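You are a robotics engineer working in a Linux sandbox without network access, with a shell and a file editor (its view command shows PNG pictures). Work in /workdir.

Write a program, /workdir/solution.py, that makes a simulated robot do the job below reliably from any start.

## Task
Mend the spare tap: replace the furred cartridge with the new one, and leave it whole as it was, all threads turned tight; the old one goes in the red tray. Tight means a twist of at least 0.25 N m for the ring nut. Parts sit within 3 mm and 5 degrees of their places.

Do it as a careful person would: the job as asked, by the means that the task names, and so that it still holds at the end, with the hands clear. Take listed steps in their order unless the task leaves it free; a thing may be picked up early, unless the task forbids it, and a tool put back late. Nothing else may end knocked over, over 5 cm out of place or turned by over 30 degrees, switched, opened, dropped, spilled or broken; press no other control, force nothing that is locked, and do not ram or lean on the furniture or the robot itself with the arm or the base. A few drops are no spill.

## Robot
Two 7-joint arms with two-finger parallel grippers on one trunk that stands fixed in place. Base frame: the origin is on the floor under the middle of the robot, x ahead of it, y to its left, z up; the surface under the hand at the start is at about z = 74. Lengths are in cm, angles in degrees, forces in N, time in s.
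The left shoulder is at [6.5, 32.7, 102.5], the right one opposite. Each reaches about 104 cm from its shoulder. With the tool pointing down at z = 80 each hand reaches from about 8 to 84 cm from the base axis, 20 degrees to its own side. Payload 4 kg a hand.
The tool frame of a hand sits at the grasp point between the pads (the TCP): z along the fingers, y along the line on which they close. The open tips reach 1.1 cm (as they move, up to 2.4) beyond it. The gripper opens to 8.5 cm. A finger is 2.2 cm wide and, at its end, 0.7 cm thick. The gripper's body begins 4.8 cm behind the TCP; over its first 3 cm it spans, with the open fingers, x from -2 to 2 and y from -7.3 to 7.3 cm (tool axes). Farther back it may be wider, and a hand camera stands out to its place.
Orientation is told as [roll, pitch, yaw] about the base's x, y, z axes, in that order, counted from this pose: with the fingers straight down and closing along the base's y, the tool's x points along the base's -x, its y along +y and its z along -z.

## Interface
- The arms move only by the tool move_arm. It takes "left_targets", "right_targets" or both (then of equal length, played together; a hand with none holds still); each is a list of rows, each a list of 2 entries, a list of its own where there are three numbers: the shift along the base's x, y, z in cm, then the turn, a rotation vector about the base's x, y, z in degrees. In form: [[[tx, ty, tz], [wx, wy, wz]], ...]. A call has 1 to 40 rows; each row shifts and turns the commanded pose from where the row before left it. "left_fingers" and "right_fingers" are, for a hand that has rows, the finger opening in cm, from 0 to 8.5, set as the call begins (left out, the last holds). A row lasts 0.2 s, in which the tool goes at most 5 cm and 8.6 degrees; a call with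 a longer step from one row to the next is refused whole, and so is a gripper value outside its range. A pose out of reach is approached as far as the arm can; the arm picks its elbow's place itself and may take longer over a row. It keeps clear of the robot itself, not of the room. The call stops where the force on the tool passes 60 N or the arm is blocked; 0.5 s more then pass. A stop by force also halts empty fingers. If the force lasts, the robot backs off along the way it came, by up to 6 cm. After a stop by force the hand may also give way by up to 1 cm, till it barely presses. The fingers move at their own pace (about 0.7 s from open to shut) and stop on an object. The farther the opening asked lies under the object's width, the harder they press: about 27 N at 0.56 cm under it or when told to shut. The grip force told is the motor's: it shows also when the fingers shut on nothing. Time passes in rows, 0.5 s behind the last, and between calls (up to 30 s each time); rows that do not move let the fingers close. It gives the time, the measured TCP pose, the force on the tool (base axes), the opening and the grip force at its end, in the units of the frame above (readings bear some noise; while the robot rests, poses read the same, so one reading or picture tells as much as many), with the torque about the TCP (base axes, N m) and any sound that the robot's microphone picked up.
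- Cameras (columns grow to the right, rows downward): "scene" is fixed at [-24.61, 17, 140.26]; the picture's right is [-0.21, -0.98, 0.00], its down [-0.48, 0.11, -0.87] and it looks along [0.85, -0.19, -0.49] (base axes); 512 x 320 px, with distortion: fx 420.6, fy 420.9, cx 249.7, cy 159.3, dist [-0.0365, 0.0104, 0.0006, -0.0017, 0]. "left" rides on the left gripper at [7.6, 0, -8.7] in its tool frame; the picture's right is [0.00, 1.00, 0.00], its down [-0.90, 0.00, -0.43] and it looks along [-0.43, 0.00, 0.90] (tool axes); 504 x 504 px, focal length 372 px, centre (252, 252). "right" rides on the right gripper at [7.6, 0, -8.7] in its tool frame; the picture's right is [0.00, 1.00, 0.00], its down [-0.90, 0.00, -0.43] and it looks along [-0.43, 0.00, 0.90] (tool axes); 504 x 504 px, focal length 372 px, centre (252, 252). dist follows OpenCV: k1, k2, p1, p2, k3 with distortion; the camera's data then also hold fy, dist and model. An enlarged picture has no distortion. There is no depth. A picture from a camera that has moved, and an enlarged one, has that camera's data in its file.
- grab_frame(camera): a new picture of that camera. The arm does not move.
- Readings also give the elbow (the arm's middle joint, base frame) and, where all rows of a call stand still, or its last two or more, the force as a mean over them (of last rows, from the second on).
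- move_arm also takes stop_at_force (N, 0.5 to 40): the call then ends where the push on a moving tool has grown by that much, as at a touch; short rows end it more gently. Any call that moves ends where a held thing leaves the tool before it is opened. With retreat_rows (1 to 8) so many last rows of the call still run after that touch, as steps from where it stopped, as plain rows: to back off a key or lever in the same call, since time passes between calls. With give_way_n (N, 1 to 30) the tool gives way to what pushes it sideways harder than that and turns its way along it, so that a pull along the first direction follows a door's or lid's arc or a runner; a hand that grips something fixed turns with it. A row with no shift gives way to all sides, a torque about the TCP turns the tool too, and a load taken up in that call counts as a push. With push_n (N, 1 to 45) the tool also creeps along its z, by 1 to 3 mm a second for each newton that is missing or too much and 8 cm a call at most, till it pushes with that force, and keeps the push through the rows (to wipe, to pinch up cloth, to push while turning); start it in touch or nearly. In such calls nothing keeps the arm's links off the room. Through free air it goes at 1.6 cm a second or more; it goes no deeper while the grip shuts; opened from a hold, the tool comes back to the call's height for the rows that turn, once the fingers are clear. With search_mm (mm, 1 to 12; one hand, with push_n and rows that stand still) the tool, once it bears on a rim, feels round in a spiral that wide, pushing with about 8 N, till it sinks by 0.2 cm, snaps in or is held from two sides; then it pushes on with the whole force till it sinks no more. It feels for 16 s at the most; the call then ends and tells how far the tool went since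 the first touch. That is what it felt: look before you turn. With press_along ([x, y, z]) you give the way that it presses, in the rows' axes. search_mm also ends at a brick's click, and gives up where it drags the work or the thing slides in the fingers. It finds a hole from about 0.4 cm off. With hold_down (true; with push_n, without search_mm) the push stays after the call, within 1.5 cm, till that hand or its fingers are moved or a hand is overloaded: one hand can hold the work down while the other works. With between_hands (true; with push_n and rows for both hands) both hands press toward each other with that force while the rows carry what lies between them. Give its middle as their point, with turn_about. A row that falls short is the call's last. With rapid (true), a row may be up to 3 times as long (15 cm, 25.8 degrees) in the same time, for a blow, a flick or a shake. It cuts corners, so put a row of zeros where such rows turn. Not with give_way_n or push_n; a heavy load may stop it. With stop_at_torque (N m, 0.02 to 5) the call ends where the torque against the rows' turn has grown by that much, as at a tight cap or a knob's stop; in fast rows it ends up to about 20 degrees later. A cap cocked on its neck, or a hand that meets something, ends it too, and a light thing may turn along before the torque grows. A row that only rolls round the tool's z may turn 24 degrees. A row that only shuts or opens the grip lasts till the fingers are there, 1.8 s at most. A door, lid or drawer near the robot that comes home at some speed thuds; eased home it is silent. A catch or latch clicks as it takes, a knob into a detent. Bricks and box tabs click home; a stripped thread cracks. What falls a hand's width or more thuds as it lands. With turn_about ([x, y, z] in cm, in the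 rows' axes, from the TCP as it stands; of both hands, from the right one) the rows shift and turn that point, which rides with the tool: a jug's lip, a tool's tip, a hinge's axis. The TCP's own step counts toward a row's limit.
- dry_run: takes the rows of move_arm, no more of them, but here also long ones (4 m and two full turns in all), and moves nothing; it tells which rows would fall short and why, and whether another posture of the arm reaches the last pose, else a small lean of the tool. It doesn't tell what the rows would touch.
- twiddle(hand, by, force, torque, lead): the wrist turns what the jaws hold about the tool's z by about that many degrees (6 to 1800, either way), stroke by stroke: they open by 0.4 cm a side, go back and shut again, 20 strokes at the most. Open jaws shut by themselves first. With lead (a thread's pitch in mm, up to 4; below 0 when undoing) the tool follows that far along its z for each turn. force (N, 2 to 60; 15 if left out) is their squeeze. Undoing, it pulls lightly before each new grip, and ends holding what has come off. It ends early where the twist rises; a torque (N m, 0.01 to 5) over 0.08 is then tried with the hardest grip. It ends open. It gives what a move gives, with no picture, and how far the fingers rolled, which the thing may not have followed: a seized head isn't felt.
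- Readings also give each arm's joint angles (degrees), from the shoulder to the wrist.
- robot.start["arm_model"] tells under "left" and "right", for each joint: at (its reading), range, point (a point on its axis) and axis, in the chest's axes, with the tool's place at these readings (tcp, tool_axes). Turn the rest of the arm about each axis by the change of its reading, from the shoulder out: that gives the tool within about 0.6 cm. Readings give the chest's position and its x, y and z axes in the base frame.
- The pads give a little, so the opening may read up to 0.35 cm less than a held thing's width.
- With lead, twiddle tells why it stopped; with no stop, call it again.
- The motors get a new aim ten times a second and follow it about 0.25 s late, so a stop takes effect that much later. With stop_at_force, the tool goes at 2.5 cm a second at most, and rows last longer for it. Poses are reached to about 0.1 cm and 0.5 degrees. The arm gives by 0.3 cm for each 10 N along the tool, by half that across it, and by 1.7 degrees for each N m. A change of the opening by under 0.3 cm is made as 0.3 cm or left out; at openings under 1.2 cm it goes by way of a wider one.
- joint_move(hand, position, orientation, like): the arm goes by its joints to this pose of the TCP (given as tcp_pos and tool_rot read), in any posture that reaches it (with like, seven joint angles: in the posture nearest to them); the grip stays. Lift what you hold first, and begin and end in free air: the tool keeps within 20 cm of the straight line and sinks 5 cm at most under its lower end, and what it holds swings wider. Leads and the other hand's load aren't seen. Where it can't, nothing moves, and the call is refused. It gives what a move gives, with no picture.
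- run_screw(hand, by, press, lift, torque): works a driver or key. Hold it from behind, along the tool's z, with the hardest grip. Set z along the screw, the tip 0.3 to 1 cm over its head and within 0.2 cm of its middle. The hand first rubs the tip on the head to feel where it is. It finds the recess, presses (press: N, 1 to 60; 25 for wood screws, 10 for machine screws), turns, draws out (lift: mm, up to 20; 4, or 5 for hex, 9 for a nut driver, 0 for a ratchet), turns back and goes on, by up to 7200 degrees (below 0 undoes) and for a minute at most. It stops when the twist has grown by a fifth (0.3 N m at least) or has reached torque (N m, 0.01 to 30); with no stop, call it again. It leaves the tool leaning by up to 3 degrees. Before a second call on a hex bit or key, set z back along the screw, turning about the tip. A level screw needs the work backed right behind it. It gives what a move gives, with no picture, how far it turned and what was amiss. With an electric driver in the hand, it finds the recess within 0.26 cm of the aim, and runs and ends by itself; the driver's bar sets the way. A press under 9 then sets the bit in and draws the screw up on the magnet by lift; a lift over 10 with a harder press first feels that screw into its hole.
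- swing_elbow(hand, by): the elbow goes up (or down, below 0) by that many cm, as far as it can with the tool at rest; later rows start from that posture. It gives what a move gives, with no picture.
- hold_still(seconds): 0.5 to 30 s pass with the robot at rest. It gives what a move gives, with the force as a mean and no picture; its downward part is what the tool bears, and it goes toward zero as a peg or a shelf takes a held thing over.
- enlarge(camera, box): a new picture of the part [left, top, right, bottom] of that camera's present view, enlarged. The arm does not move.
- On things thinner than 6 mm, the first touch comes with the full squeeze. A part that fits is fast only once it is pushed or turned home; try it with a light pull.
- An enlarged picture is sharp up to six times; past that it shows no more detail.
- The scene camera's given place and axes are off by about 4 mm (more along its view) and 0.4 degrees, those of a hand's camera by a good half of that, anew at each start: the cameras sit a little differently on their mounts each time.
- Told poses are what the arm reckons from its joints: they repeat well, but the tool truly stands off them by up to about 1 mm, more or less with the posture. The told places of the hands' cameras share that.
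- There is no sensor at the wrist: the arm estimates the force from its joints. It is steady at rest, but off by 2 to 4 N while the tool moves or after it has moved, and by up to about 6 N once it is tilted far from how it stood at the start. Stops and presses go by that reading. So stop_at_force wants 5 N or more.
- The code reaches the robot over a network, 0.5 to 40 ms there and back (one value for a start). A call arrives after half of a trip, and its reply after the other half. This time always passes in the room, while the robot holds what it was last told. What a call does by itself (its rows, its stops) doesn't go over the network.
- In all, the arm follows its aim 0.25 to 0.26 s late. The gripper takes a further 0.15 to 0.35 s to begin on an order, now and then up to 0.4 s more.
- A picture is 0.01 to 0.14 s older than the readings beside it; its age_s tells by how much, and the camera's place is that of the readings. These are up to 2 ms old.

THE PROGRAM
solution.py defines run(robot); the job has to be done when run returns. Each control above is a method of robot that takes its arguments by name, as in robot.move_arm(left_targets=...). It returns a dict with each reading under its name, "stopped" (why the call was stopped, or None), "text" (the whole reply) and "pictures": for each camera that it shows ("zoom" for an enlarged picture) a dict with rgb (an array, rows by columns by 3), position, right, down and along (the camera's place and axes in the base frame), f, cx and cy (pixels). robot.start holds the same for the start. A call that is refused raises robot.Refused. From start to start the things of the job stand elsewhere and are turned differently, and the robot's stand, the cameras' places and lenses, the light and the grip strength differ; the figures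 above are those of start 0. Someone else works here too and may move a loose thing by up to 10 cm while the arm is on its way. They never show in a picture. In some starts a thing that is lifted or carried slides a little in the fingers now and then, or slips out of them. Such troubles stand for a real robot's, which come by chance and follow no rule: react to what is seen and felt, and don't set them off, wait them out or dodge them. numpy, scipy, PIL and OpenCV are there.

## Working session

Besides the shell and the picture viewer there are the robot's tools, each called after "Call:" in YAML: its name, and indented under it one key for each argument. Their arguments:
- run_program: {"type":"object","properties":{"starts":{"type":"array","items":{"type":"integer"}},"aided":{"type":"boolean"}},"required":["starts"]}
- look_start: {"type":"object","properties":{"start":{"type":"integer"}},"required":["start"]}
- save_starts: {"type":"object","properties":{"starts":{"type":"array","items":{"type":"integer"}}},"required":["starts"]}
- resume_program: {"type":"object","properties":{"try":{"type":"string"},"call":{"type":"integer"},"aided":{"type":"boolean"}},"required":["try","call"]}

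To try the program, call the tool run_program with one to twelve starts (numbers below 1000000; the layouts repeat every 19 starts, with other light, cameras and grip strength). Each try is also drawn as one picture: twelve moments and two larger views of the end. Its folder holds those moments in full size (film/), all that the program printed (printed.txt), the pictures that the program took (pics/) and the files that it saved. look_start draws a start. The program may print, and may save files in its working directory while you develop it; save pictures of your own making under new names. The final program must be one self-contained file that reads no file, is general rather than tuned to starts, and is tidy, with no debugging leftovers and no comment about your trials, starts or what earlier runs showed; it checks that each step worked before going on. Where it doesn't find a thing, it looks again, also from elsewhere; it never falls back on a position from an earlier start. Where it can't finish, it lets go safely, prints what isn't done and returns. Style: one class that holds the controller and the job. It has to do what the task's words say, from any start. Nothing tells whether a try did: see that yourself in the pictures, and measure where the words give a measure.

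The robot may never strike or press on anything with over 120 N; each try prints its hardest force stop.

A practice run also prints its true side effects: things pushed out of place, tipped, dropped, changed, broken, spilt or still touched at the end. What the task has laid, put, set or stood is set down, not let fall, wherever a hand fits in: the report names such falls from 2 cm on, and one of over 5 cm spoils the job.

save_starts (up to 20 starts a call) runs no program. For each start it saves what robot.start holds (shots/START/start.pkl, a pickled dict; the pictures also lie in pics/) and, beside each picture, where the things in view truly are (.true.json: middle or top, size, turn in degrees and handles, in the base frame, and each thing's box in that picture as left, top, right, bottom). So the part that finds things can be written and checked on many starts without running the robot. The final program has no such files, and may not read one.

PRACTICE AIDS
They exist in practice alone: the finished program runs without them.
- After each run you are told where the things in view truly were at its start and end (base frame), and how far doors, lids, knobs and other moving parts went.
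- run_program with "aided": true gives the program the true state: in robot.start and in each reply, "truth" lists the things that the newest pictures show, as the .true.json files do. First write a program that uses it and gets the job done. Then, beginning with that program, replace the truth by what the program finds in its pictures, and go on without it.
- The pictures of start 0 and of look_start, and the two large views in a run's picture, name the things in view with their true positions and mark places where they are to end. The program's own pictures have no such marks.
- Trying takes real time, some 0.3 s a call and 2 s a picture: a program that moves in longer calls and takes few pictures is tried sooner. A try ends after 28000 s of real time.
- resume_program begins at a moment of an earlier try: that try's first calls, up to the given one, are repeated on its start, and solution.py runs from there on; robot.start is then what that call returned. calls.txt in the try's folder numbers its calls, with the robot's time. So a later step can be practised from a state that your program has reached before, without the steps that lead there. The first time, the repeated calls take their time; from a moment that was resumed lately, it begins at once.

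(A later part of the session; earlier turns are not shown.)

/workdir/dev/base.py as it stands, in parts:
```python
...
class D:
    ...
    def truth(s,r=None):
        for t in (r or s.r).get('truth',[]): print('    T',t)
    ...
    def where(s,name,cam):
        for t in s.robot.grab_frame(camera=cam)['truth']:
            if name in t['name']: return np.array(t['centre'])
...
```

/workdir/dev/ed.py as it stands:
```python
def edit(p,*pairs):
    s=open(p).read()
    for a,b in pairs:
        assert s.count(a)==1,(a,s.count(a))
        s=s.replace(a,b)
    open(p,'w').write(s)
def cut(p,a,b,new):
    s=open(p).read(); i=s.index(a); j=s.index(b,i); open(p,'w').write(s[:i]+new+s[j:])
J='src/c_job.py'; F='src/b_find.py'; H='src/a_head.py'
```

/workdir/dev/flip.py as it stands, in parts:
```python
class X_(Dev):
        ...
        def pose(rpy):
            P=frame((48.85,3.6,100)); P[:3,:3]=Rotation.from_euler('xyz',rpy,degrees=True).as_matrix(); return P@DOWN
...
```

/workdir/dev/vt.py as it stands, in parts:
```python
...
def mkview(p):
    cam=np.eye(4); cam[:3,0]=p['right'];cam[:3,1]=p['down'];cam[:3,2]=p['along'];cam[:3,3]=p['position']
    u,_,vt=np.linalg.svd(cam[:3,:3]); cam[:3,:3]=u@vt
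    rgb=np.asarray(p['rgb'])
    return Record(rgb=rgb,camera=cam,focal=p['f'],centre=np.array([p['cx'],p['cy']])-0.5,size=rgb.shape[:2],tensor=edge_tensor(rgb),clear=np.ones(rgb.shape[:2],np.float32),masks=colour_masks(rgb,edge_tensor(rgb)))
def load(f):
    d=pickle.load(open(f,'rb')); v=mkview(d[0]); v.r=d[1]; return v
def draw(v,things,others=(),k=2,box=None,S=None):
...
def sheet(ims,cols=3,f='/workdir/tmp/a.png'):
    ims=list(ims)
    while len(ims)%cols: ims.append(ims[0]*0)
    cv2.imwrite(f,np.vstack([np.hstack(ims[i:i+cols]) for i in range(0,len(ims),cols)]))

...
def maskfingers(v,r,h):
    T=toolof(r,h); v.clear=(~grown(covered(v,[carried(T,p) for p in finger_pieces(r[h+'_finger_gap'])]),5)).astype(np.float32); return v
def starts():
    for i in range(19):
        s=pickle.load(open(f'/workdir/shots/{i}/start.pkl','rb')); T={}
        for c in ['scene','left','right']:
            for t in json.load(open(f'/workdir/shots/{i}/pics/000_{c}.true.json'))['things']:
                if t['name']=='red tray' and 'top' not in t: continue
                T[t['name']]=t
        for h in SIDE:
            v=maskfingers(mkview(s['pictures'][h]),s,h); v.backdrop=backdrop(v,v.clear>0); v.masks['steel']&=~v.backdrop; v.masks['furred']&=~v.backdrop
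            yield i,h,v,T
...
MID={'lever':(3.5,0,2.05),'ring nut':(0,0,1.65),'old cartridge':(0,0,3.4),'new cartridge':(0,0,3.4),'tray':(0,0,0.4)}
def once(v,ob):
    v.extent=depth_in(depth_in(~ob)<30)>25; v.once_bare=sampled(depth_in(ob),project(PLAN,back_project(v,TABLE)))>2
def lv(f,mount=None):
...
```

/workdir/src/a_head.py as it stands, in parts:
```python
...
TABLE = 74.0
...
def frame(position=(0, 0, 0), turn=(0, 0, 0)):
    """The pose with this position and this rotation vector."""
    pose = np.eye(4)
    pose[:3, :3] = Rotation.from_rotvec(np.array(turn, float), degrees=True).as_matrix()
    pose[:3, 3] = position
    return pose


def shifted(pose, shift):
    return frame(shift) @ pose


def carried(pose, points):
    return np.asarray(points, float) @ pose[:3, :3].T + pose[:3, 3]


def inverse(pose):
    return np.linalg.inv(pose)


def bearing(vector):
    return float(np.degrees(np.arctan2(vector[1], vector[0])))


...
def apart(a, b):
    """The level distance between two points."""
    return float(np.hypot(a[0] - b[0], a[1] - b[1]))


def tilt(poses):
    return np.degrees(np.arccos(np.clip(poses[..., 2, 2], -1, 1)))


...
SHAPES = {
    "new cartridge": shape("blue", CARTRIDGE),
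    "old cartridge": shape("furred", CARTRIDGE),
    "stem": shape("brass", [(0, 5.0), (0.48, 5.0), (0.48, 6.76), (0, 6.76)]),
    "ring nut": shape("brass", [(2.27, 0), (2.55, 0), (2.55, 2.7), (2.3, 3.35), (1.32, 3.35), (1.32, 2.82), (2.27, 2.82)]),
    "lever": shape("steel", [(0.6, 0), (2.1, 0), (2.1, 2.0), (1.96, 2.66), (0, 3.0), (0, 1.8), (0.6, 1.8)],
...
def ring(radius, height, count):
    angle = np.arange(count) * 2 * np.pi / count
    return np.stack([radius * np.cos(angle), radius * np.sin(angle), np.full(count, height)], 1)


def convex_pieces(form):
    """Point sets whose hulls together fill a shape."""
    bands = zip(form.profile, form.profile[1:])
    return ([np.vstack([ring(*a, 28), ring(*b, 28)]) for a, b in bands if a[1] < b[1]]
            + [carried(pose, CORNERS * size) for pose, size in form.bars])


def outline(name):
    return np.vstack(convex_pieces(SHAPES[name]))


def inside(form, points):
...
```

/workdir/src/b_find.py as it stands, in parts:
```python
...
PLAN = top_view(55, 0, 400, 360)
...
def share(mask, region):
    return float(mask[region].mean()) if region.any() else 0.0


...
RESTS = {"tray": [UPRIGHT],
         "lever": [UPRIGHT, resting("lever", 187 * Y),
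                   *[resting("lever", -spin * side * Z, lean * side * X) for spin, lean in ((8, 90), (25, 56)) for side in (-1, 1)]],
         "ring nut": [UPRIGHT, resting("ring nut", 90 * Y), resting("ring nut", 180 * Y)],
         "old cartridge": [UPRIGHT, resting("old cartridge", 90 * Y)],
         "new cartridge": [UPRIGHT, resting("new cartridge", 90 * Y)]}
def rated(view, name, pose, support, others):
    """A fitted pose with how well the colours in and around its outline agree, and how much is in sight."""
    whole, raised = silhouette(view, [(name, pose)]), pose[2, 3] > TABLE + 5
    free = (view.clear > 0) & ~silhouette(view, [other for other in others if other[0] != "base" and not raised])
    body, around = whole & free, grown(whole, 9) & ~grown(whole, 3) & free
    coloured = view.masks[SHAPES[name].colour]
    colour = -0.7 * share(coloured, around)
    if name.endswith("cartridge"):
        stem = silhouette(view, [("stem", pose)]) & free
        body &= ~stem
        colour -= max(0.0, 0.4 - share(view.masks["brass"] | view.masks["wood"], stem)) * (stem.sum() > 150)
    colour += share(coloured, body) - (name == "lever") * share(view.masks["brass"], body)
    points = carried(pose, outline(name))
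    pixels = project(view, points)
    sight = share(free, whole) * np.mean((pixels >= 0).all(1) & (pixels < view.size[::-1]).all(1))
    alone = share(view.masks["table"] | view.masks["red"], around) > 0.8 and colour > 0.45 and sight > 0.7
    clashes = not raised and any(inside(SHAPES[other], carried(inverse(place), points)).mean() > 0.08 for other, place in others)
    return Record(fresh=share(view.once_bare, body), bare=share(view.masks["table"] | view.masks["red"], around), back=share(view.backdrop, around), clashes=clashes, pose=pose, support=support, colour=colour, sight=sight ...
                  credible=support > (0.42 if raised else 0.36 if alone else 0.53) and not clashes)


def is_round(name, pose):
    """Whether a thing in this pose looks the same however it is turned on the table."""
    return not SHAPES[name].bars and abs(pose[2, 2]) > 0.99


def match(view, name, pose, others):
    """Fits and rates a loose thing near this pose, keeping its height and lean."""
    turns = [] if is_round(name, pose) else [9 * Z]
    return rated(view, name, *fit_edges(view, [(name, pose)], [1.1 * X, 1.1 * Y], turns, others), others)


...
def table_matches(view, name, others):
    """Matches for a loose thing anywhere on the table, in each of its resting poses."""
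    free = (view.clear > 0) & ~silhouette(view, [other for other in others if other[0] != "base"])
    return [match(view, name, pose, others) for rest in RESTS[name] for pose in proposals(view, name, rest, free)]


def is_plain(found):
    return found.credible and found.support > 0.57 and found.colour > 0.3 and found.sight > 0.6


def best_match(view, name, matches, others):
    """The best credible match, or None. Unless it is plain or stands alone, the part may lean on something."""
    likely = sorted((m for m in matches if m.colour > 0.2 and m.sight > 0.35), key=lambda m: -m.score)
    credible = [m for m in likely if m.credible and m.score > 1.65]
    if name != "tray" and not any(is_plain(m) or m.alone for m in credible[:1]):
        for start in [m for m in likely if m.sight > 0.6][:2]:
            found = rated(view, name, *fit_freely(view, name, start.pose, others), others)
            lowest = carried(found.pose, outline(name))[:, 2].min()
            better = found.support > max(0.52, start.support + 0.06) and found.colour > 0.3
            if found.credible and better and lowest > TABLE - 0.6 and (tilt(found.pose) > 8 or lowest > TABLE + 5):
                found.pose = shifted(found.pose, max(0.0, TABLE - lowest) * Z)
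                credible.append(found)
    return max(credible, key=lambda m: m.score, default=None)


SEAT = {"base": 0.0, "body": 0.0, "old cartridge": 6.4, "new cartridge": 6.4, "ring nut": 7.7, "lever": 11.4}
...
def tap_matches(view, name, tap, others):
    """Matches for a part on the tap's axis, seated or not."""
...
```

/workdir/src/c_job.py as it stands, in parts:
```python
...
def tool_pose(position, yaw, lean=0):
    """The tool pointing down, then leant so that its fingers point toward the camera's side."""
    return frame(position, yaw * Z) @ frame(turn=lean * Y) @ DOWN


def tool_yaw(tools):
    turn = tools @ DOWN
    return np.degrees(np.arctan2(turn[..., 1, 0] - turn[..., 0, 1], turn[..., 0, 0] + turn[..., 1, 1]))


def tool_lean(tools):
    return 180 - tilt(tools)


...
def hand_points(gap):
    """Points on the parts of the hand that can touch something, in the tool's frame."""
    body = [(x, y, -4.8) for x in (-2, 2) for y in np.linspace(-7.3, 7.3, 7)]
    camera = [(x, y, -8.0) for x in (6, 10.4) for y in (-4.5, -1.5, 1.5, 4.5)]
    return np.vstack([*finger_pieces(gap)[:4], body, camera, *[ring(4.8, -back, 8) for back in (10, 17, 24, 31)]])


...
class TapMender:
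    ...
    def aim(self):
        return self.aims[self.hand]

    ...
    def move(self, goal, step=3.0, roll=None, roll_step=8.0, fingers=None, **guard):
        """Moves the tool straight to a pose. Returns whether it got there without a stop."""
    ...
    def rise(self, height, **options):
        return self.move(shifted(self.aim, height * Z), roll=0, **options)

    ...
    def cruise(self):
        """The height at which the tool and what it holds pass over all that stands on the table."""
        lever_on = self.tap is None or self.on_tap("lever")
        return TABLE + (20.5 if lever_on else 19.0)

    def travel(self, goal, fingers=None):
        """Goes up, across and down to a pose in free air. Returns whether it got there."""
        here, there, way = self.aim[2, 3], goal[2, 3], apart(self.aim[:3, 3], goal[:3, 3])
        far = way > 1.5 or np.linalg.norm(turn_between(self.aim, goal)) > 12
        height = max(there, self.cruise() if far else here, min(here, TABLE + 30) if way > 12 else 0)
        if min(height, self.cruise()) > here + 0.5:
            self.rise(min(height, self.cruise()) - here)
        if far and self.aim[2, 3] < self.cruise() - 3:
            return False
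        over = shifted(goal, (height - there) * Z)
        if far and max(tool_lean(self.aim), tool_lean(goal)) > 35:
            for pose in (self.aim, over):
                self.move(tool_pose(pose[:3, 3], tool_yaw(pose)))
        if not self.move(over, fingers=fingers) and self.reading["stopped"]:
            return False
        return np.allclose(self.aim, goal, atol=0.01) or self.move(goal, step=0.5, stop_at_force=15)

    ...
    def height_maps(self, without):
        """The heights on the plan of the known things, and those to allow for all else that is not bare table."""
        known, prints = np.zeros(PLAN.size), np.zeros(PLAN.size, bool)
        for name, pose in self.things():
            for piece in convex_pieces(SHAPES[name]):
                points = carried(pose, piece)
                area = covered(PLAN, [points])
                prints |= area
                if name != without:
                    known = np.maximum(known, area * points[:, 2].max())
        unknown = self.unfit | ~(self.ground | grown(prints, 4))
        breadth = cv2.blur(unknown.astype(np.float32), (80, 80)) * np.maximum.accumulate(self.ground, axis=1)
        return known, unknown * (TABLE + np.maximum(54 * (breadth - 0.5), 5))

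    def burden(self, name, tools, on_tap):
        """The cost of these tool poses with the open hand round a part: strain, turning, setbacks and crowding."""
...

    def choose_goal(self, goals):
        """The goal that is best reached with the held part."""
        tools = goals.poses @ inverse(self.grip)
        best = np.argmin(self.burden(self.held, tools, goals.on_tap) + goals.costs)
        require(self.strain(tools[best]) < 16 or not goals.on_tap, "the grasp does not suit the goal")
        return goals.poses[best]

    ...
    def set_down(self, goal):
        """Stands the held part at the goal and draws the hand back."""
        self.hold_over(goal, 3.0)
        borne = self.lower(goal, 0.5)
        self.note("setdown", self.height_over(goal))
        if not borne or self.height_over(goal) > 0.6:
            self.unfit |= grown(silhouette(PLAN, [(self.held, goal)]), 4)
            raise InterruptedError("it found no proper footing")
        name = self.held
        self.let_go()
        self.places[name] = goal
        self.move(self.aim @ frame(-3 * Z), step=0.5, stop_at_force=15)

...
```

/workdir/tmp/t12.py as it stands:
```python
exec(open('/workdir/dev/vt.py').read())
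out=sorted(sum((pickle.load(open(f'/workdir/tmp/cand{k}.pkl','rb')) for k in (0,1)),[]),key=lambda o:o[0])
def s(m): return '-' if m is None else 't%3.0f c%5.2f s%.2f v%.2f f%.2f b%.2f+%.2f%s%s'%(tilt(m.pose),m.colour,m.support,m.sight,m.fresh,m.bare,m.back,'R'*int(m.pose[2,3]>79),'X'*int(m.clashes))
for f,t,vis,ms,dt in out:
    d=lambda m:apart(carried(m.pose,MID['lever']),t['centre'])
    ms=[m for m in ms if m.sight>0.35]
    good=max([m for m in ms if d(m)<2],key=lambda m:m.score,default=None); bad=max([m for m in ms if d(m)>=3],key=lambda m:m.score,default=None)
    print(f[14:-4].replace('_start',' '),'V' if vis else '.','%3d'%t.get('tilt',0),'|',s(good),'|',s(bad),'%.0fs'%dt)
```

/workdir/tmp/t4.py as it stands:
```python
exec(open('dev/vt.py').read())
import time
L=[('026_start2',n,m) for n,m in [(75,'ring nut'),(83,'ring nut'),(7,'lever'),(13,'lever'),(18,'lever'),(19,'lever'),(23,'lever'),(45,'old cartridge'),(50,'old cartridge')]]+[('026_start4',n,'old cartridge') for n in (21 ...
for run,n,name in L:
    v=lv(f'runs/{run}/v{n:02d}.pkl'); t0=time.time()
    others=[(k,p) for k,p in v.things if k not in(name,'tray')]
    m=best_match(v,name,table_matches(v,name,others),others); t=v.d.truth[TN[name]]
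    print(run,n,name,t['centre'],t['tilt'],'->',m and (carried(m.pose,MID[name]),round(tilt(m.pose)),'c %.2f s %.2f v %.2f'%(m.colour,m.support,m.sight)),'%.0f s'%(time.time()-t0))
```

```bash
cd /workdir && python3 tmp/t12.py; cat tmp/t10.py
```

```text
027 4/v71 V  90 | t 90 c 0.58 s0.47 v1.00 f1.00 b1.00+0.00 | t 90 c 0.60 s0.35 v0.98 f0.57 b0.68+0.00 2s
027 4/v79 V  90 | t 90 c 0.56 s0.44 v1.00 f1.00 b1.00+0.00 | - 3s
027 9/v47 V 180 | t173 c 0.29 s0.30 v1.00 f0.45 b0.39+0.52 | t173 c 0.36 s0.45 v0.80 f0.58 b0.59+0.41 5s
027 9/v48 V 180 | t  0 c 0.27 s0.32 v1.00 f0.45 b0.37+0.54 | t 56 c 0.30 s0.46 v0.86 f1.00 b0.00+0.00 9s
027 9/v49 V 180 | t 90 c 0.57 s0.31 v0.98 f0.75 b0.43+0.48 | t 90 c 0.57 s0.50 v0.60 f0.00 b0.00+0.00 7s
030 51/v12 V 173 | t173 c 0.85 s0.64 v1.00 f0.77 b0.99+0.00 | t 56 c 0.67 s0.28 v1.00 f0.47 b0.62+0.00 3s
032 49/v07 V 173 | t173 c 0.75 s0.62 v0.53 f1.00 b0.98+0.02 | t 90 c 0.72 s0.38 v0.67 f0.00 b0.34+0.27 9s
035 51/v07 V 173 | t173 c 0.94 s0.70 v0.98 f1.00 b1.00+0.00 | t173 c 0.59 s0.24 v1.00 f0.53 b0.67+0.00 6s
035 51/v33 V  90 | t 90 c 0.54 s0.49 v1.00 f1.00 b1.00+0.00 | - 2s
035 51/v36 V 173 | t173 c 0.92 s0.66 v1.00 f1.00 b0.93+0.07 | t 90 c 0.47 s0.22 v1.00 f1.00 b0.74+0.06 3s
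035 51/v42 V  90 | t 90 c 0.62 s0.48 v1.00 f1.00 b1.00+0.00 | t  0 c 0.47 s0.32 v0.86 f0.23 b0.58+0.00 6s
035 55/v32 V 173 | t173 c 0.35 s0.65 v1.00 f0.69 b0.68+0.30 | t173 c 0.52 s0.34 v0.60 f0.19 b0.51+0.46 4s
035 55/v33 V 173 | t173 c 0.56 s0.59 v1.00 f0.77 b0.69+0.28 | t 90 c 0.50 s0.27 v1.00 f0.96 b0.48+0.42 7s
035 55/v34 V 173 | t173 c 0.54 s0.59 v1.00 f0.76 b0.64+0.29 | t 90 c 0.63 s0.36 v0.47 f0.34 b0.96+0.00 6s
035 55/v44 . 173 | t173 c 0.62 s0.61 v0.85 f1.00 b0.86+0.00 | t  0 c 0.53 s0.32 v1.00 f0.80 b0.63+0.00 7s
035 55/v60 V  90 | t 90 c 0.62 s0.49 v1.00 f1.00 b1.00+0.00 | t  0 c 0.48 s0.37 v1.00 f0.24 b0.43+0.11 4s
035 55/v63 V  90 | t 90 c 0.45 s0.48 v1.00 f1.00 b1.00+0.00 | t 56 c 0.50 s0.23 v0.93 f0.86 b0.37+0.20 3s
035 55/v68 V  90 | t 90 c 0.53 s0.49 v1.00 f1.00 b1.00+0.00 | t 90 c 0.63 s0.25 v1.00 f0.72 b0.77+0.00 8s
035 58/v07 .  90 | - | t 90 c 0.47 s0.36 v0.74 f0.35 b0.63+0.00X 4s
035 58/v08 .  90 | - | t 56 c 0.53 s0.31 v0.88 f0.89 b0.28+0.50 7s
035 58/v09 V  90 | t 90 c 0.61 s0.63 v1.00 f0.83 b0.52+0.37 | t 56 c 0.40 s0.47 v1.00 f0.65 b0.53+0.27 8s
035 58/v35 V  90 | t 90 c 0.54 s0.50 v1.00 f1.00 b1.00+0.00 | - 2s
035 62/v07 V 168 | t173 c 0.85 s0.63 v0.99 f1.00 b0.92+0.00 | t 90 c 0.68 s0.25 v0.39 f0.10 b0.71+0.00 8s
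036 45/v07 V 173 | t173 c 0.84 s0.65 v1.00 f1.00 b1.00+0.00 | t 56 c 0.49 s0.30 v1.00 f0.78 b0.66+0.00 5s
036 45/v12 V 173 | t173 c 0.84 s0.63 v1.00 f1.00 b1.00+0.00 | t 90 c 0.41 s0.13 v1.00 f0.97 b0.85+0.00 5s
036 45/v20 V  90 | t 90 c 0.32 s0.35 v1.00 f1.00 b0.99+0.00 | t173 c 0.16 s0.40 v1.00 f0.30 b0.34+0.00 5s
036 47/v07 .   0 | - | t 90 c 0.45 s0.30 v1.00 f0.03 b0.18+0.55 6s
036 47/v10 .   0 | - | t 90 c 0.53 s0.44 v1.00 f0.25 b0.45+0.11 3s
036 47/v11 .   0 | - | t 90 c 0.28 s0.37 v0.98 f0.47 b0.74+0.00 5s
036 55/v07 V 173 | t173 c 0.81 s0.64 v1.00 f0.91 b0.67+0.28 | t 56 c 0.44 s0.29 v0.94 f0.15 b0.00+0.47 7s
036 55/v08 V 173 | t173 c 0.91 s0.65 v1.00 f0.94 b0.63+0.35 | t 90 c 0.41 s0.31 v1.00 f0.68 b0.47+0.46 7s
036 55/v14 V 173 | t173 c 0.86 s0.65 v1.00 f1.00 b1.00+0.00 | t 90 c 0.46 s0.18 v1.00 f0.98 b0.76+0.00 5s
036 55/v19 V  90 | t 90 c 0.57 s0.54 v1.00 f1.00 b1.00+0.00 | t 90 c 0.34 s0.44 v0.94 f0.66 b0.52+0.10 4s
036 56/v07 . 173 | - | t 56 c 0.62 s0.29 v0.78 f0.76 b0.41+0.48 2s
036 56/v08 . 173 | - | t 56 c 0.64 s0.34 v1.00 f0.76 b0.24+0.59 6s
036 56/v09 . 173 | - | t 56 c 0.39 s0.45 v1.00 f0.51 b0.80+0.00 6s
036 59/v07 .   0 | - | t 90 c 0.66 s0.26 v1.00 f0.73 b0.77+0.00 6s
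036 59/v08 .   0 | - | t 90 c 0.42 s0.28 v1.00 f0.46 b0.77+0.00X 7s
036 59/v09 .   0 | - | t 90 c 0.89 s0.41 v0.56 f0.07 b0.87+0.00 7s
036 60/v07 V  90 | t 90 c 0.51 s0.44 v1.00 f0.95 b0.87+0.13 | t 56 c 0.57 s0.26 v1.00 f0.67 b0.37+0.59 5s
036 60/v100 .  90 | - | t 90 c 0.46 s0.34 v0.91 f1.00 b0.21+0.01 6s
036 60/v15 V  90 | t 90 c 0.53 s0.46 v1.00 f1.00 b0.98+0.00 | t 90 c 0.29 s0.41 v1.00 f0.82 b0.86+0.00 2s
036 60/v20 V  90 | t 90 c 0.65 s0.59 v1.00 f1.00 b0.98+0.00 | t  0 c 0.56 s0.40 v0.77 f0.22 b0.63+0.00 6s
036 60/v25 V  56 | t 56 c 0.53 s0.47 v1.00 f1.00 b1.00+0.00 | t 90 c 0.47 s0.24 v1.00 f1.00 b0.97+0.00 4s
036 60/v29 V  56 | t 56 c 0.50 s0.50 v1.00 f1.00 b1.00+0.00 | t 90 c 0.51 s0.16 v1.00 f0.96 b0.40+0.12 3s
036 60/v30 .  56 | - | t  0 c 0.71 s0.22 v1.00 f0.03 b0.16+0.71 2s
036 60/v31 V  56 | t 56 c 0.49 s0.37 v1.00 f1.00 b1.00+0.00 | t  0 c 0.45 s0.33 v0.82 f0.35 b0.71+0.00 7s
036 60/v36 V 173 | t173 c 0.76 s0.58 v1.00 f1.00 b0.89+0.00 | t 90 c 0.83 s0.33 v0.50 f0.12 b0.72+0.25 3s
036 60/v42 V  90 | t 90 c 0.54 s0.46 v1.00 f1.00 b1.00+0.00 | t 56 c 0.48 s0.24 v1.00 f1.00 b0.51+0.00 2s
036 60/v47 V  56 | t 56 c 0.56 s0.43 v1.00 f1.00 b1.00+0.00 | t 56 c 0.54 s0.34 v1.00 f0.73 b0.37+0.04 3s
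036 60/v52 V 173 | t173 c 0.84 s0.71 v1.00 f1.00 b0.99+0.00 | t 90 c 0.27 s0.33 v1.00 f1.00 b0.49+0.00 3s
036 60/v58 V  90 | t 90 c 0.55 s0.50 v1.00 f1.00 b1.00+0.00 | t  0 c 0.41 s0.38 v0.79 f0.21 b0.46+0.02 6s
036 60/v77 .  90 | - | t 56 c 0.67 s0.44 v0.44 f1.00 b0.56+0.00 8s
036 60/v78 .  90 | - | t 56 c 0.75 s0.30 v0.96 f0.74 b0.52+0.06 10s
036 62/v07 V  90 | t 90 c 0.34 s0.42 v0.98 f0.87 b0.91+0.09 | t 90 c 0.34 s0.36 v0.75 f0.76 b0.37+0.45 6s
036 62/v08 V  90 | t  0 c 0.39 s0.39 v1.00 f0.95 b0.82+0.17 | t  0 c-0.05 s0.59 v0.98 f0.28 b0.43+0.00R 2s
036 62/v09 V  90 | t 90 c 0.28 s0.42 v1.00 f0.84 b0.80+0.20 | t 90 c 0.51 s0.21 v0.73 f0.72 b0.56+0.43 7s
036 62/v10 V  90 | t 56 c 0.24 s0.38 v1.00 f0.84 b0.78+0.22 | t 56 c 0.71 s0.35 v0.59 f0.05 b0.68+0.00 8s
"""offline righting planner test"""
import sys,pickle,glob,time,os
src=sys.argv[1]; name=sys.argv[2]; N=int(sys.argv[3]); verbose=len(sys.argv)>4
exec(''.join(open(f'/workdir/{src}/{f}.py').read() for f in('a_head','b_find','c_job')))
np.set_printoptions(suppress=True,precision=1,linewidth=200)
runs=sorted(glob.glob('/workdir/runs/03[345]_start*'))
rng=np.random.default_rng(1); stats=[]
for n in range(N):
    run=runs[(n*7)%len(runs)]; d=pickle.load(open(run+'/v07.pkl','rb'))
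    s=TapMender.__new__(TapMender); s.hand=d['hand']; s.tap=d['tap']; s.places=dict(d['places']); s.held=None; s.grip=None; s.setbacks=[]
    s.ground=np.unpackbits(d['ground']).reshape(PLAN.size)>0; s.unfit=np.zeros(PLAN.size,bool); s.reading=d['r']; s.aims={h:s.tool(h) for h in SIDE}
    s.places.pop('lever',None); s.places.pop(name,None)
    known,unknown=s.height_maps(name)
    while True:
        rest=RESTS[name][rng.integers(1,len(RESTS[name]))] if rng.random()<0.6 else RESTS[name][1]
        p=frame(s.tap[:3,3]*(1,1,0)+rng.uniform(5,20)*heading(rng.uniform(0,360)),rng.uniform(0,360)*Z)@rest
        fp=footprint(name,p)
        if min(clearances(known,np.eye(4)[None],fp)[0],clearances(unknown,np.eye(4)[None],fp)[0])>0.3: break
    s.places[name]=p; out=f'{os.path.basename(run)} {s.hand[0]} {p[:2,3]} tilt {tilt(p):.0f}:'; t=time.time(); worst=[0,0,9,9]
    for step in range(6):
        s.attempt=step+1; g=s.choose_grasp(name,s.parking_goals(name)); pts=hand_points(PARTS[name].opening); maps=s.height_maps(name)
        s.held=name; s.grip=inverse(g)@s.places.pop(name); s.aims[s.hand]=g
        try: goal=s.choose_goal(s.parking_goals(name))
        except InterruptedError: out+=' NOSUIT'; step=9; break
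        T=goal@inverse(s.grip); s.held=None; s.aims[s.hand]=T
        for q in (g,T):
            c=[clearances(m,q[None],pts)[0] for m in maps]; st=s.strain(q)
            out+=f' [{np.sign(-q[2,0]*-1)*tool_lean(q):.0f} s{st:.0f} k{c[0]:.1f} u{c[1]:.1f} tw{s.twist(q):.0f}]'
            worst=[max(worst[0],tool_lean(q)),max(worst[1],st),min(worst[2],c[0]),min(worst[3],c[1])]
        out+=f' ->{tilt(goal):.0f}'
        s.places[name]=goal
        if tilt(goal)<50: break
    stats.append([step+1,*worst,time.time()-t])
    if verbose or step>2 or worst[2]<0.5 or worst[1]>13: print(out,flush=True)
a=np.array(stats); print('steps',np.bincount(a[:,0].astype(int)),'lean',np.percentile(a[:,1],[50,90,100]),'strain',np.percentile(a[:,2],[50,90,100]),'known',np.percentile(a[:,3],[0,10,50]),'unk',np.percentile(a[:,4],[0,10,50]),'t',a[:,5].mean())
```

```bash
cd /workdir && cat > tmp/e.py <<'E'
exec(open('dev/ed.py').read())
cut(F,'    alone = share(view.masks["table"]','def is_round','''    bare = view.masks["table"] | view.masks["red"]
    newcomer = share(view.once_bare, body) > 0.8 and share(bare, around) > 0.7 and share(bare | view.backdrop, around) > 0.9
    alone = sight > 0.7 and (newcomer or share(bare, around) > 0.8 and colour > 0.45)
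    if raised:
        credible = support > 0.42 and pose[2, 3] > TABLE + SEAT[name] - 0.6
    else:
        clashes = any(inside(SHAPES[other], carried(inverse(place), points)).mean() > 0.08 for other, place in others)
        credible = support > (0.34 if alone else 0.53) and not clashes
    return Record(pose=pose, support=support, colour=colour, sight=sight, alone=alone, credible=credible,
                  score=colour + 3 * support + 0.3 * newcomer)


''')
edit(J,
('''*[ring(4.8, -back, 8) for back in (10, 17, 24, 31)]])''','''*[ring(4.8, -back, 12) for back in range(10, 32, 3)]])


def backed_off(tools, level):
    """These tool poses drawn back from a part: along the fingers, or level so as to pass under the lever's handle."""
    back = -tools[..., :3, 2] * np.where(np.asarray(level)[..., None], (1, 1, 0.1), 1)
    poses = tools.copy()
    poses[..., :3, 3] += 3.5 * back / np.linalg.norm(back, axis=-1, keepdims=True)
    return poses'''),
('''            for piece in convex_pieces(SHAPES[name]):
                points = carried(pose, piece)
                area''','''            for piece in convex_pieces(SHAPES[name]) if SHAPES[name].bars else [outline(name)]:
                points = carried(pose, piece)
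                area'''),
('''        best = np.argmin(self.burden(self.held, tools, goals.on_tap) + goals.costs)
''','''        ends = np.array([tools, backed_off(tools, self.held_sideways(goals.poses))])
        best = np.argmin(self.burden(self.held, ends, goals.on_tap).max(0) + goals.costs)
'''),
('''    def choose_goal(self, goals):''','''    def held_sideways(self, goals):
        """For each goal: whether the held part is left standing there by fingers that come from its side."""
        return (tilt(goals) < 50) & (tool_lean(inverse(self.grip)) > 50)

    def choose_goal(self, goals):'''),
('''        self.move(self.aim @ frame(-3 * Z), step=0.5, stop_at_force=15)''','''        self.move(backed_off(self.aim, self.held_sideways(goal)), step=0.5, stop_at_force=15)'''),
('''        if min(height, self.cruise()) > here + 0.5:
            self.rise(min(height, self.cruise()) - here)
''','''        climb = min(height, self.cruise()) - here
        if climb > 0.5 and not self.rise(climb) and not self.reading["stopped"]:
            self.move(tool_pose((*self.aim[:2, 3], here + climb), tool_yaw(self.aim)))
'''))
E
python3 tmp/e.py
python3 - <<'E'
exec(open('/workdir/dev/ed.py').read())
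edit('/workdir/dev/vt.py',("v=maskfingers(mkview(s['pictures'][h]),s,h); v.backdrop","v=maskfingers(mkview(s['pictures'][h]),s,h); once(v,np.ones(PLAN.size,bool)); v.once_bare[:]=False; v.backdrop"))
E
cat > tmp/t13.py <<'E'
exec(open('/workdir/dev/vt.py').read())
import time
cv2.setNumThreads(1)
k=int(sys.argv[1])
for f,t,vis,_,_ in pickle.load(open(f'/workdir/tmp/cand{k}.pkl','rb')):
    v=lv(f); others=[x for x in v.things if x[0] not in('lever','tray')]; t0=time.time()
    m=best_match(v,'lever',table_matches(v,'lever',others)+tap_matches(v,'lever',v.d.tap,others),others)
    d=m and apart(carried(m.pose,MID['lever']),t['centre'])
    ok=(m is None and not vis) or (m and d<1 and abs(tilt(m.pose)-t.get('tilt',0))<15)
    if not ok: print(f[14:-4],'V' if vis else '.',t.get('tilt'),'->',m and 'd %.1f t%.0f c%.2f s%.2f v%.2f'%(d,tilt(m.pose),m.colour,m.support,m.sight),'%.0fs'%(time.time()-t0),flush=True)
E
(OMP_NUM_THREADS=1 python3 tmp/t13.py 0 > tmp/o1.txt 2>&1 & OMP_NUM_THREADS=1 python3 tmp/t13.py 1 > tmp/o2.txt 2>&1; wait); cat tmp/o1.txt tmp/o2.txt
```

```text
027_start9/v47 V 180 -> None 13s
027_start9/v49 V 180 -> None 12s
036_start59/v09 . 0 -> d 21.8 t90 c0.65 s0.36 v0.77 8s
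027_start9/v48 V 180 -> None 19s
036_start45/v20 V 90 -> d 1.0 t90 c0.32 s0.35 v1.00 5s
036_start62/v08 V 90 -> d 0.3 t0 c0.39 s0.39 v1.00 2s
036_start62/v10 V 90 -> d 0.6 t56 c0.24 s0.38 v1.00 8s
```

```bash
cd /workdir && cat > tmp/p.py <<'E'
exec(open('/workdir/dev/vt.py').read())
ims=[]
for f in ['027_start9/v47','027_start9/v49','036_start59/v09','036_start45/v20','036_start62/v08','036_start62/v10']:
    v=lv('/workdir/runs/'+f+'.pkl'); others=[x for x in v.things if x[0] not in('lever','tray')]
    ms=table_matches(v,'lever',others)
    m=best_match(v,'lever',ms,others) 
    t=v.d.truth['tap lever']; print(f,t['centre'],t.get('tilt'))
    if m: ims.append(draw(v,[('lever',m.pose)],others,S=440))
    else: ims.append(cv2.resize(v.rgb[...,::-1],(440,440)))
sheet(ims)
E
python3 tmp/p.py
```

```text
027_start9/v47 [55.9, -20.4, 74.8] 180
027_start9/v49 [55.9, -20.4, 74.8] 180
036_start59/v09 [66.5, 1.2, 2.0] 0
036_start45/v20 [60.9, 0.5, 75.6] 90
036_start62/v08 [44.9, 15.2, 75.6] 90
036_start62/v10 [44.9, 15.2, 75.6] 90
```

View /workdir/tmp/a.png

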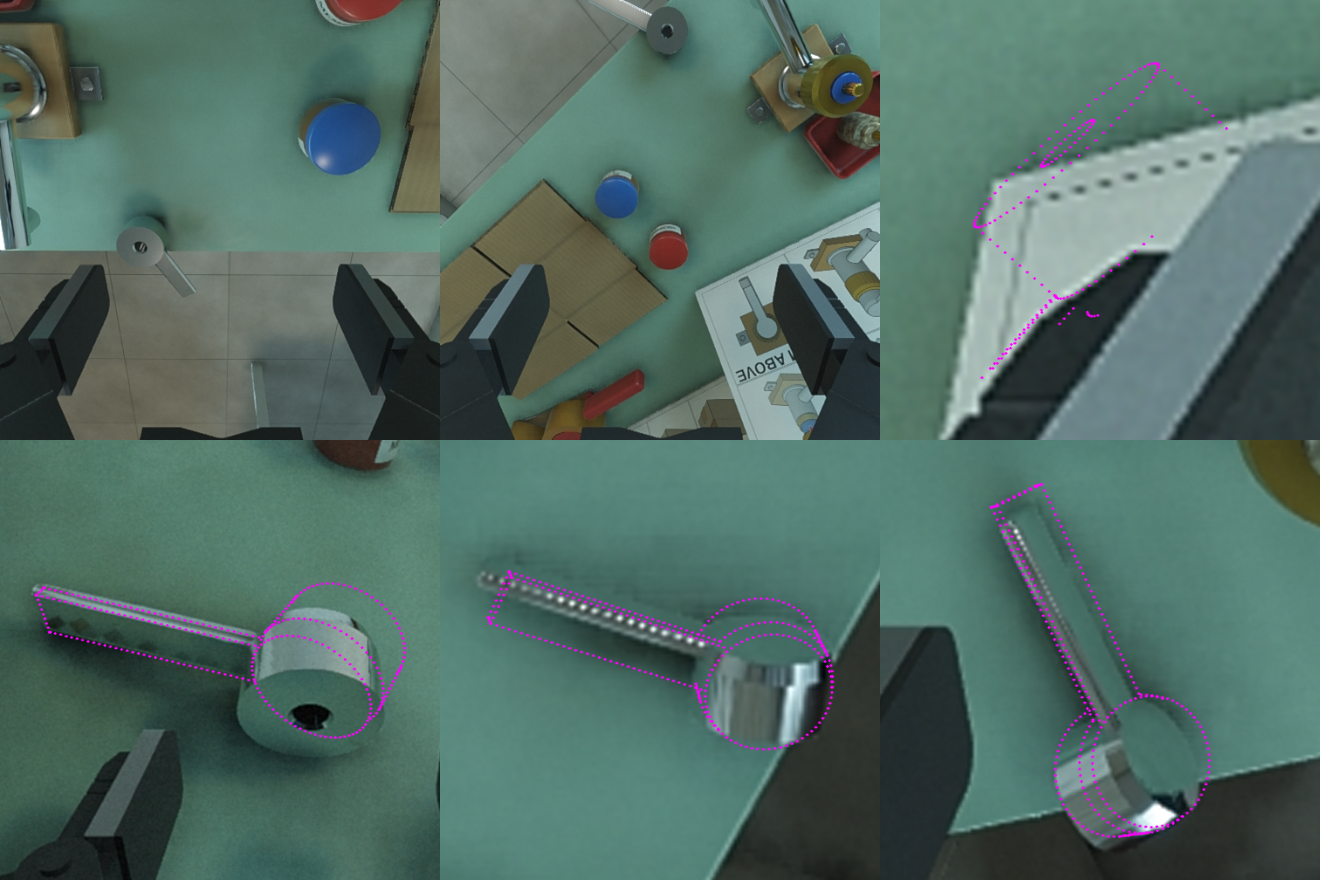

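```bash
cd /workdir && cat > tmp/p.py <<'E'
exec(open('/workdir/dev/vt.py').read())
HANDLE=(5.3,0,3.05)
OVER=frame((0,0,TABLE+3.0),180*Y)
def alikes(view,pose):
    eye,point=view.camera[:3,3],carried(pose,HANDLE); out=[]
    for rest in RESTS['lever']+[OVER]:
        t=frame(turn=(bearing(carried(pose,(9,0,3.8))-point)-bearing(carried(rest,(9,0,3.8))-carried(rest,HANDLE)))*Z)@rest
        h=carried(t,HANDLE); p=eye+(point-eye)*(h[2]-eye[2])/(point[2]-eye[2])
        out.append(shifted(t,p-h))
    return out
ims=[]
for f in ['027_start9/v47','027_start9/v48','027_start9/v49','036_start45/v20','036_start62/v08','036_start62/v10']:
    v=lv('/workdir/runs/'+f+'.pkl'); others=[x for x in v.things if x[0] not in('lever','tray')]
    ms=sorted([m for m in table_matches(v,'lever',others) if m.colour>0.2 and m.sight>0.35],key=lambda m:-m.score)
    t=v.d.truth['tap lever']; print(f,t['centre'],t.get('tilt'))
    d=lambda m:apart(carried(m.pose,MID['lever']),t['centre'])
    k=[i for i,m in enumerate(ms) if d(m)<2.5]; print(' rank',k,len(ms))
    al=[match(v,'lever',p,others) for p in alikes(v,ms[k[0]].pose)]
    for m in al: print('   t%.0f d%.1f c%.2f s%.2f sc%.2f'%(tilt(m.pose),d(m),m.colour,m.support,m.score))
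    ims.append(draw(v,[('lever',max(al,key=lambda m:m.support).pose)],others,S=440))
sheet(ims)
E
python3 tmp/p.py
```

```text
027_start9/v47 [55.9, -20.4, 74.8] 180
 rank [3, 14, 15, 23, 30, 32, 33, 36] 38
   t0 d1.1 c0.23 s0.35 sc1.27
   t173 d1.9 c0.29 s0.30 sc1.20
   t90 d1.3 c0.28 s0.19 sc0.84
   t90 d2.2 c0.27 s0.21 sc0.89
   t56 d1.6 c0.31 s0.26 sc1.09
   t56 d1.3 c0.40 s0.19 sc0.97
   t180 d2.2 c0.36 s0.32 sc1.33
027_start9/v48 [55.9, -20.4, 74.8] 180
 rank [4, 20] 97
   t0 d1.9 c0.27 s0.32 sc1.24
   t173 d1.4 c0.29 s0.33 sc1.29
   t90 d1.6 c0.37 s0.22 sc1.03
   t90 d2.9 c0.50 s0.23 sc1.21
   t56 d1.8 c0.44 s0.25 sc1.19
   t56 d2.6 c0.53 s0.17 sc1.04
   t180 d2.0 c0.46 s0.35 sc1.50
027_start9/v49 [55.9, -20.4, 74.8] 180
 rank [2, 4, 5, 27, 35] 52
   t0 d2.8 c0.80 s0.53 sc2.70
   t173 d2.7 c0.77 s0.61 sc2.92
   t90 d2.5 c0.65 s0.17 sc1.15
   t90 d1.1 c0.53 s0.25 sc1.29
   t56 d2.8 c0.67 s0.27 sc1.79
   t56 d2.1 c0.71 s0.30 sc1.92
   t180 d2.8 c0.77 s0.59 sc2.85
036_start45/v20 [60.9, 0.5, 75.6] 90
 rank [0, 1, 2] 30
   t0 d0.3 c0.21 s0.26 sc1.28
   t173 d0.4 c0.14 s0.29 sc1.00
   t90 d1.0 c0.32 s0.35 sc1.68
   t90 d0.2 c0.32 s0.56 sc2.31
   t56 d0.1 c0.08 s0.40 sc1.28
   t56 d0.5 c0.43 s0.37 sc1.85
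   t180 d1.2 c0.14 s0.28 sc0.98
036_start62/v08 [44.9, 15.2, 75.6] 90
 rank [0, 1, 2, 3, 6, 7] 8
   t0 d0.3 c0.39 s0.39 sc1.85
   t173 d0.4 c0.40 s0.35 sc1.74
   t90 d0.9 c0.27 s0.29 sc1.45
   t90 d1.5 c0.22 s0.33 sc1.52
   t56 d1.0 c0.37 s0.37 sc1.77
   t56 d0.6 c0.38 s0.38 sc1.83
   t180 d0.6 c0.40 s0.35 sc1.75
036_start62/v10 [44.9, 15.2, 75.6] 90
 rank [1, 5, 7] 20
   t0 d1.4 c0.22 s0.30 sc1.41
   t173 d0.3 c0.25 s0.34 sc1.26
   t90 d1.0 c0.18 s0.32 sc1.14
   t90 d0.2 c0.29 s0.48 sc1.73
   t56 d0.6 c0.13 s0.35 sc1.49
   t56 d0.3 c0.25 s0.40 sc1.75
   t180 d0.5 c0.25 s0.34 sc1.26
```

View /workdir/tmp/a.png

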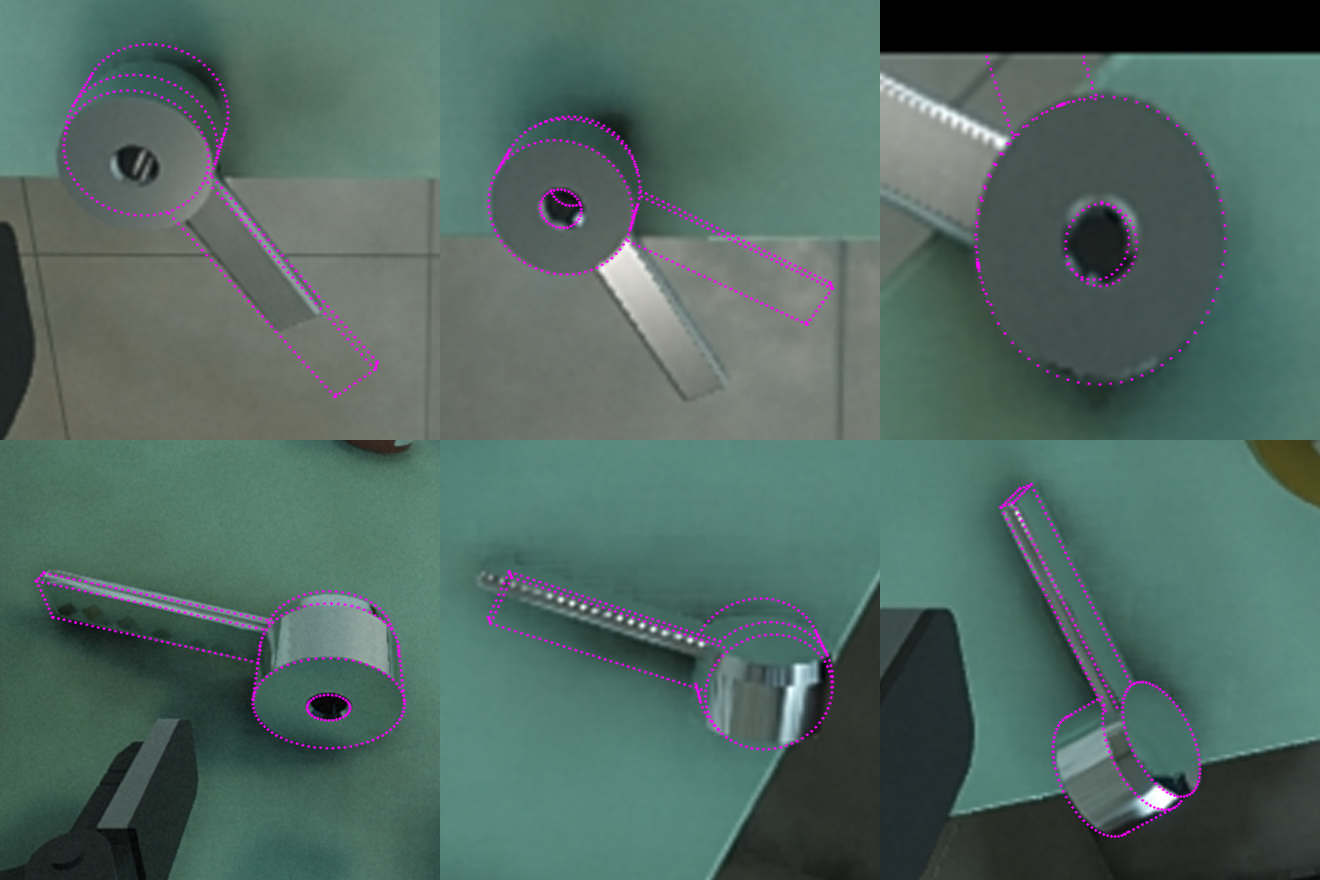

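```bash
cd /workdir && cat > tmp/e.py <<'E'
exec(open('dev/ed.py').read())
edit(F,('(0.34 if alone else 0.53)','(0.36 if alone else 0.53)'),
('''def best_match(view, name, matches, others):''','''def best_rest(view, found, others):
    """Tries the lever in each of its resting poses with the handle where this match has it, as they look much alike."""
    eye, handle = view.camera[:3, 3], SHAPES["lever"].bars[0][0]
    seen, trials = found.pose @ handle, [found]
    for rest in RESTS["lever"]:
        pose = frame(turn=(bearing(seen[:, 0]) - bearing((rest @ handle)[:, 0])) * Z) @ rest
        point = (pose @ handle)[:3, 3]
        on_ray = eye + (seen[:3, 3] - eye) * (point[2] - eye[2]) / (seen[2, 3] - eye[2])
        trials.append(match(view, "lever", shifted(pose, on_ray - point), others))
    return max(trials, key=lambda trial: trial.support)


def best_match(view, name, matches, others):'''),
('''    likely = sorted((m for m in matches if m.colour > 0.2 and m.sight > 0.35), key=lambda m: -m.score)
    credible = [m for m in likely if m.credible and m.score > 1.65]
''','''    likely = sorted((m for m in matches if m.colour > 0.2 and m.sight > 0.35), key=lambda m: -m.score - m.credible)
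    if name == "lever":
        likely = [m if is_plain(m) or m.pose[2, 3] > TABLE + 5 else best_rest(view, m, others) for m in likely[:5]]
    credible = sorted((m for m in likely if m.credible and m.score > 1.65), key=lambda m: -m.score)
'''))
E
python3 tmp/e.py
(OMP_NUM_THREADS=1 python3 tmp/t13.py 0 > tmp/o1.txt 2>&1 & OMP_NUM_THREADS=1 python3 tmp/t13.py 1 > tmp/o2.txt 2>&1; wait); cat tmp/o1.txt tmp/o2.txt
```

```text
027_start9/v47 V 180 -> None 17s
027_start9/v49 V 180 -> d 3.3 t173 c0.79 s0.63 v0.98 9s
036_start59/v09 . 0 -> d 25.3 t173 c0.29 s0.87 v0.07 11s
027_start9/v48 V 180 -> None 24s
035_start55/v34 V 173 -> d 42.0 t90 c0.36 s0.71 v0.06 19s
036_start62/v08 V 90 -> d 0.3 t0 c0.39 s0.38 v1.00 3s
036_start62/v10 V 90 -> None 21s
```

```bash
cd /workdir && (OMP_NUM_THREADS=1 python3 tmp/t4.py > tmp/o1.txt 2>&1 & OMP_NUM_THREADS=1 timeout 500 python3 tmp/t10.py src lever 14 > tmp/o2.txt 2>&1; wait); cat tmp/o1.txt tmp/o2.txt
```

```text
026_start2 75 ring nut [64.7, 14.5, 75.6] 180 -> (array([64.84, 14.71, 75.7 ]), 180, 'c 0.63 s 0.78 v 0.61') 1 s
026_start2 83 ring nut [56.9, 3.7, 76.5] 90 -> (array([56.87,  3.75, 76.55]), 90, 'c 0.70 s 0.61 v 1.00') 1 s
026_start2 7 lever [56.7, 7.8, 76.1] 164 -> (array([57.14,  7.74, 75.37]), 173, 'c 0.80 s 0.62 v 0.95') 5 s
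026_start2 13 lever [51.3, 12.6, 75.6] 90 -> (array([51.33, 12.69, 75.61]), 90, 'c 0.60 s 0.52 v 1.00') 5 s
026_start2 18 lever [56.3, 12.5, 75.6] 90 -> (array([56.37, 12.47, 75.61]), 90, 'c 0.53 s 0.46 v 1.00') 4 s
026_start2 19 lever [56.3, 12.5, 75.6] 90 -> (array([56.23, 12.44, 75.61]), 90, 'c 0.56 s 0.38 v 1.00') 4 s
026_start2 23 lever [56.3, 12.5, 75.6] 90 -> (array([56.35, 12.69, 75.61]), 90, 'c 0.51 s 0.54 v 0.82') 4 s
026_start2 45 old cartridge [40.8, -1.5, 77.4] 0 -> (array([40.78, -1.49, 77.4 ]), 0, 'c 0.87 s 0.49 v 1.00') 2 s
026_start2 50 old cartridge [40.8, -1.5, 77.4] 0 -> (array([40.81, -1.55, 77.4 ]), 0, 'c 0.95 s 0.49 v 1.00') 1 s
026_start4 21 old cartridge [58.4, 1.6, 75.8] 90 -> (array([58.41,  1.58, 75.75]), 90, 'c 0.99 s 0.59 v 1.00') 1 s
026_start4 27 old cartridge [52.3, 20.7, 77.4] 0 -> (array([52.35, 20.74, 77.4 ]), 0, 'c 0.93 s 0.43 v 1.00') 1 s
026_start4 28 old cartridge [52.3, 20.7, 77.4] 0 -> (array([52.31, 20.72, 77.4 ]), 0, 'c 0.89 s 0.38 v 1.00') 1 s
026_start4 29 old cartridge [52.3, 20.7, 77.4] 0 -> (array([52.4 , 20.79, 77.4 ]), 0, 'c 0.91 s 0.47 v 1.00') 1 s
026_start4 31 old cartridge [52.3, 20.7, 77.4] 0 -> None 1 s
026_start4 32 old cartridge [52.3, 20.7, 77.4] 0 -> None 1 s
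025_start4 7 lever [25.5, 4.2, 75.1] 176 -> (array([25.41,  4.18, 75.37]), 173, 'c 0.63 s 0.58 v 1.00') 11 s
025_start4 9 lever [25.5, 4.2, 75.1] 176 -> (array([25.48,  4.13, 75.37]), 173, 'c 0.65 s 0.63 v 1.00') 10 s
025_start4 11 lever [25.5, 4.2, 75.1] 176 -> (array([60.26, 32.85, 75.66]), 56, 'c 0.50 s 0.64 v 0.74') 9 s
025_start4 19 lever [25.5, 4.2, 75.1] 176 -> (array([52.73, 26.82, 75.61]), 90, 'c 0.29 s 0.53 v 1.00') 23 s
025_start4 22 lever [25.5, 4.2, 75.1] 176 -> None 21 s
025_start4 25 lever [25.5, 4.2, 75.1] 176 -> None 12 s
035_start60 l [38.5  3.4] tilt 56: [-21 s2 k-1.2 u2.1 tw-18] [-37 s4 k1.0 u4.2 tw-46] ->33
035_start56 r [50.8  4. ] tilt 173: [7 s1 k0.2 u4.6 tw6] [7 s1 k6.8 u3.6 tw78] ->173 [50 s6 k3.5 u3.2 tw68] [-41 s4 k2.4 u1.4 tw-100] ->90 [21 s2 k1.8 u3.5 tw-97] [-37 s3 k1.2 u1.0 tw-72] ->33
035_start59 l [58.9 -0.1] tilt 56: [21 s2 k-1.0 u1.5 tw21] [37 s3 k4.2 u1.3 tw71] ->33
034_start53 r [ 48.5 -14.1] tilt 173: [11 s7 k0.2 u1.1 tw35] [11 s1 k8.8 u4.4 tw-96] ->173 [51 s6 k5.2 u3.1 tw82] [-40 s3 k2.6 u3.2 tw-67] ->90 [21 s2 k2.1 u7.0 tw-67] [-37 s3 k1.6 u3.9 tw-69] ->33
steps [0 8 1 5] lean [37.5 51.1 51.8] strain [4.9 7.3 9.3] known [-1.2 -0.7  0.9] unk [-1.5 -0.3  1.2] t 20.118851525442942
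```

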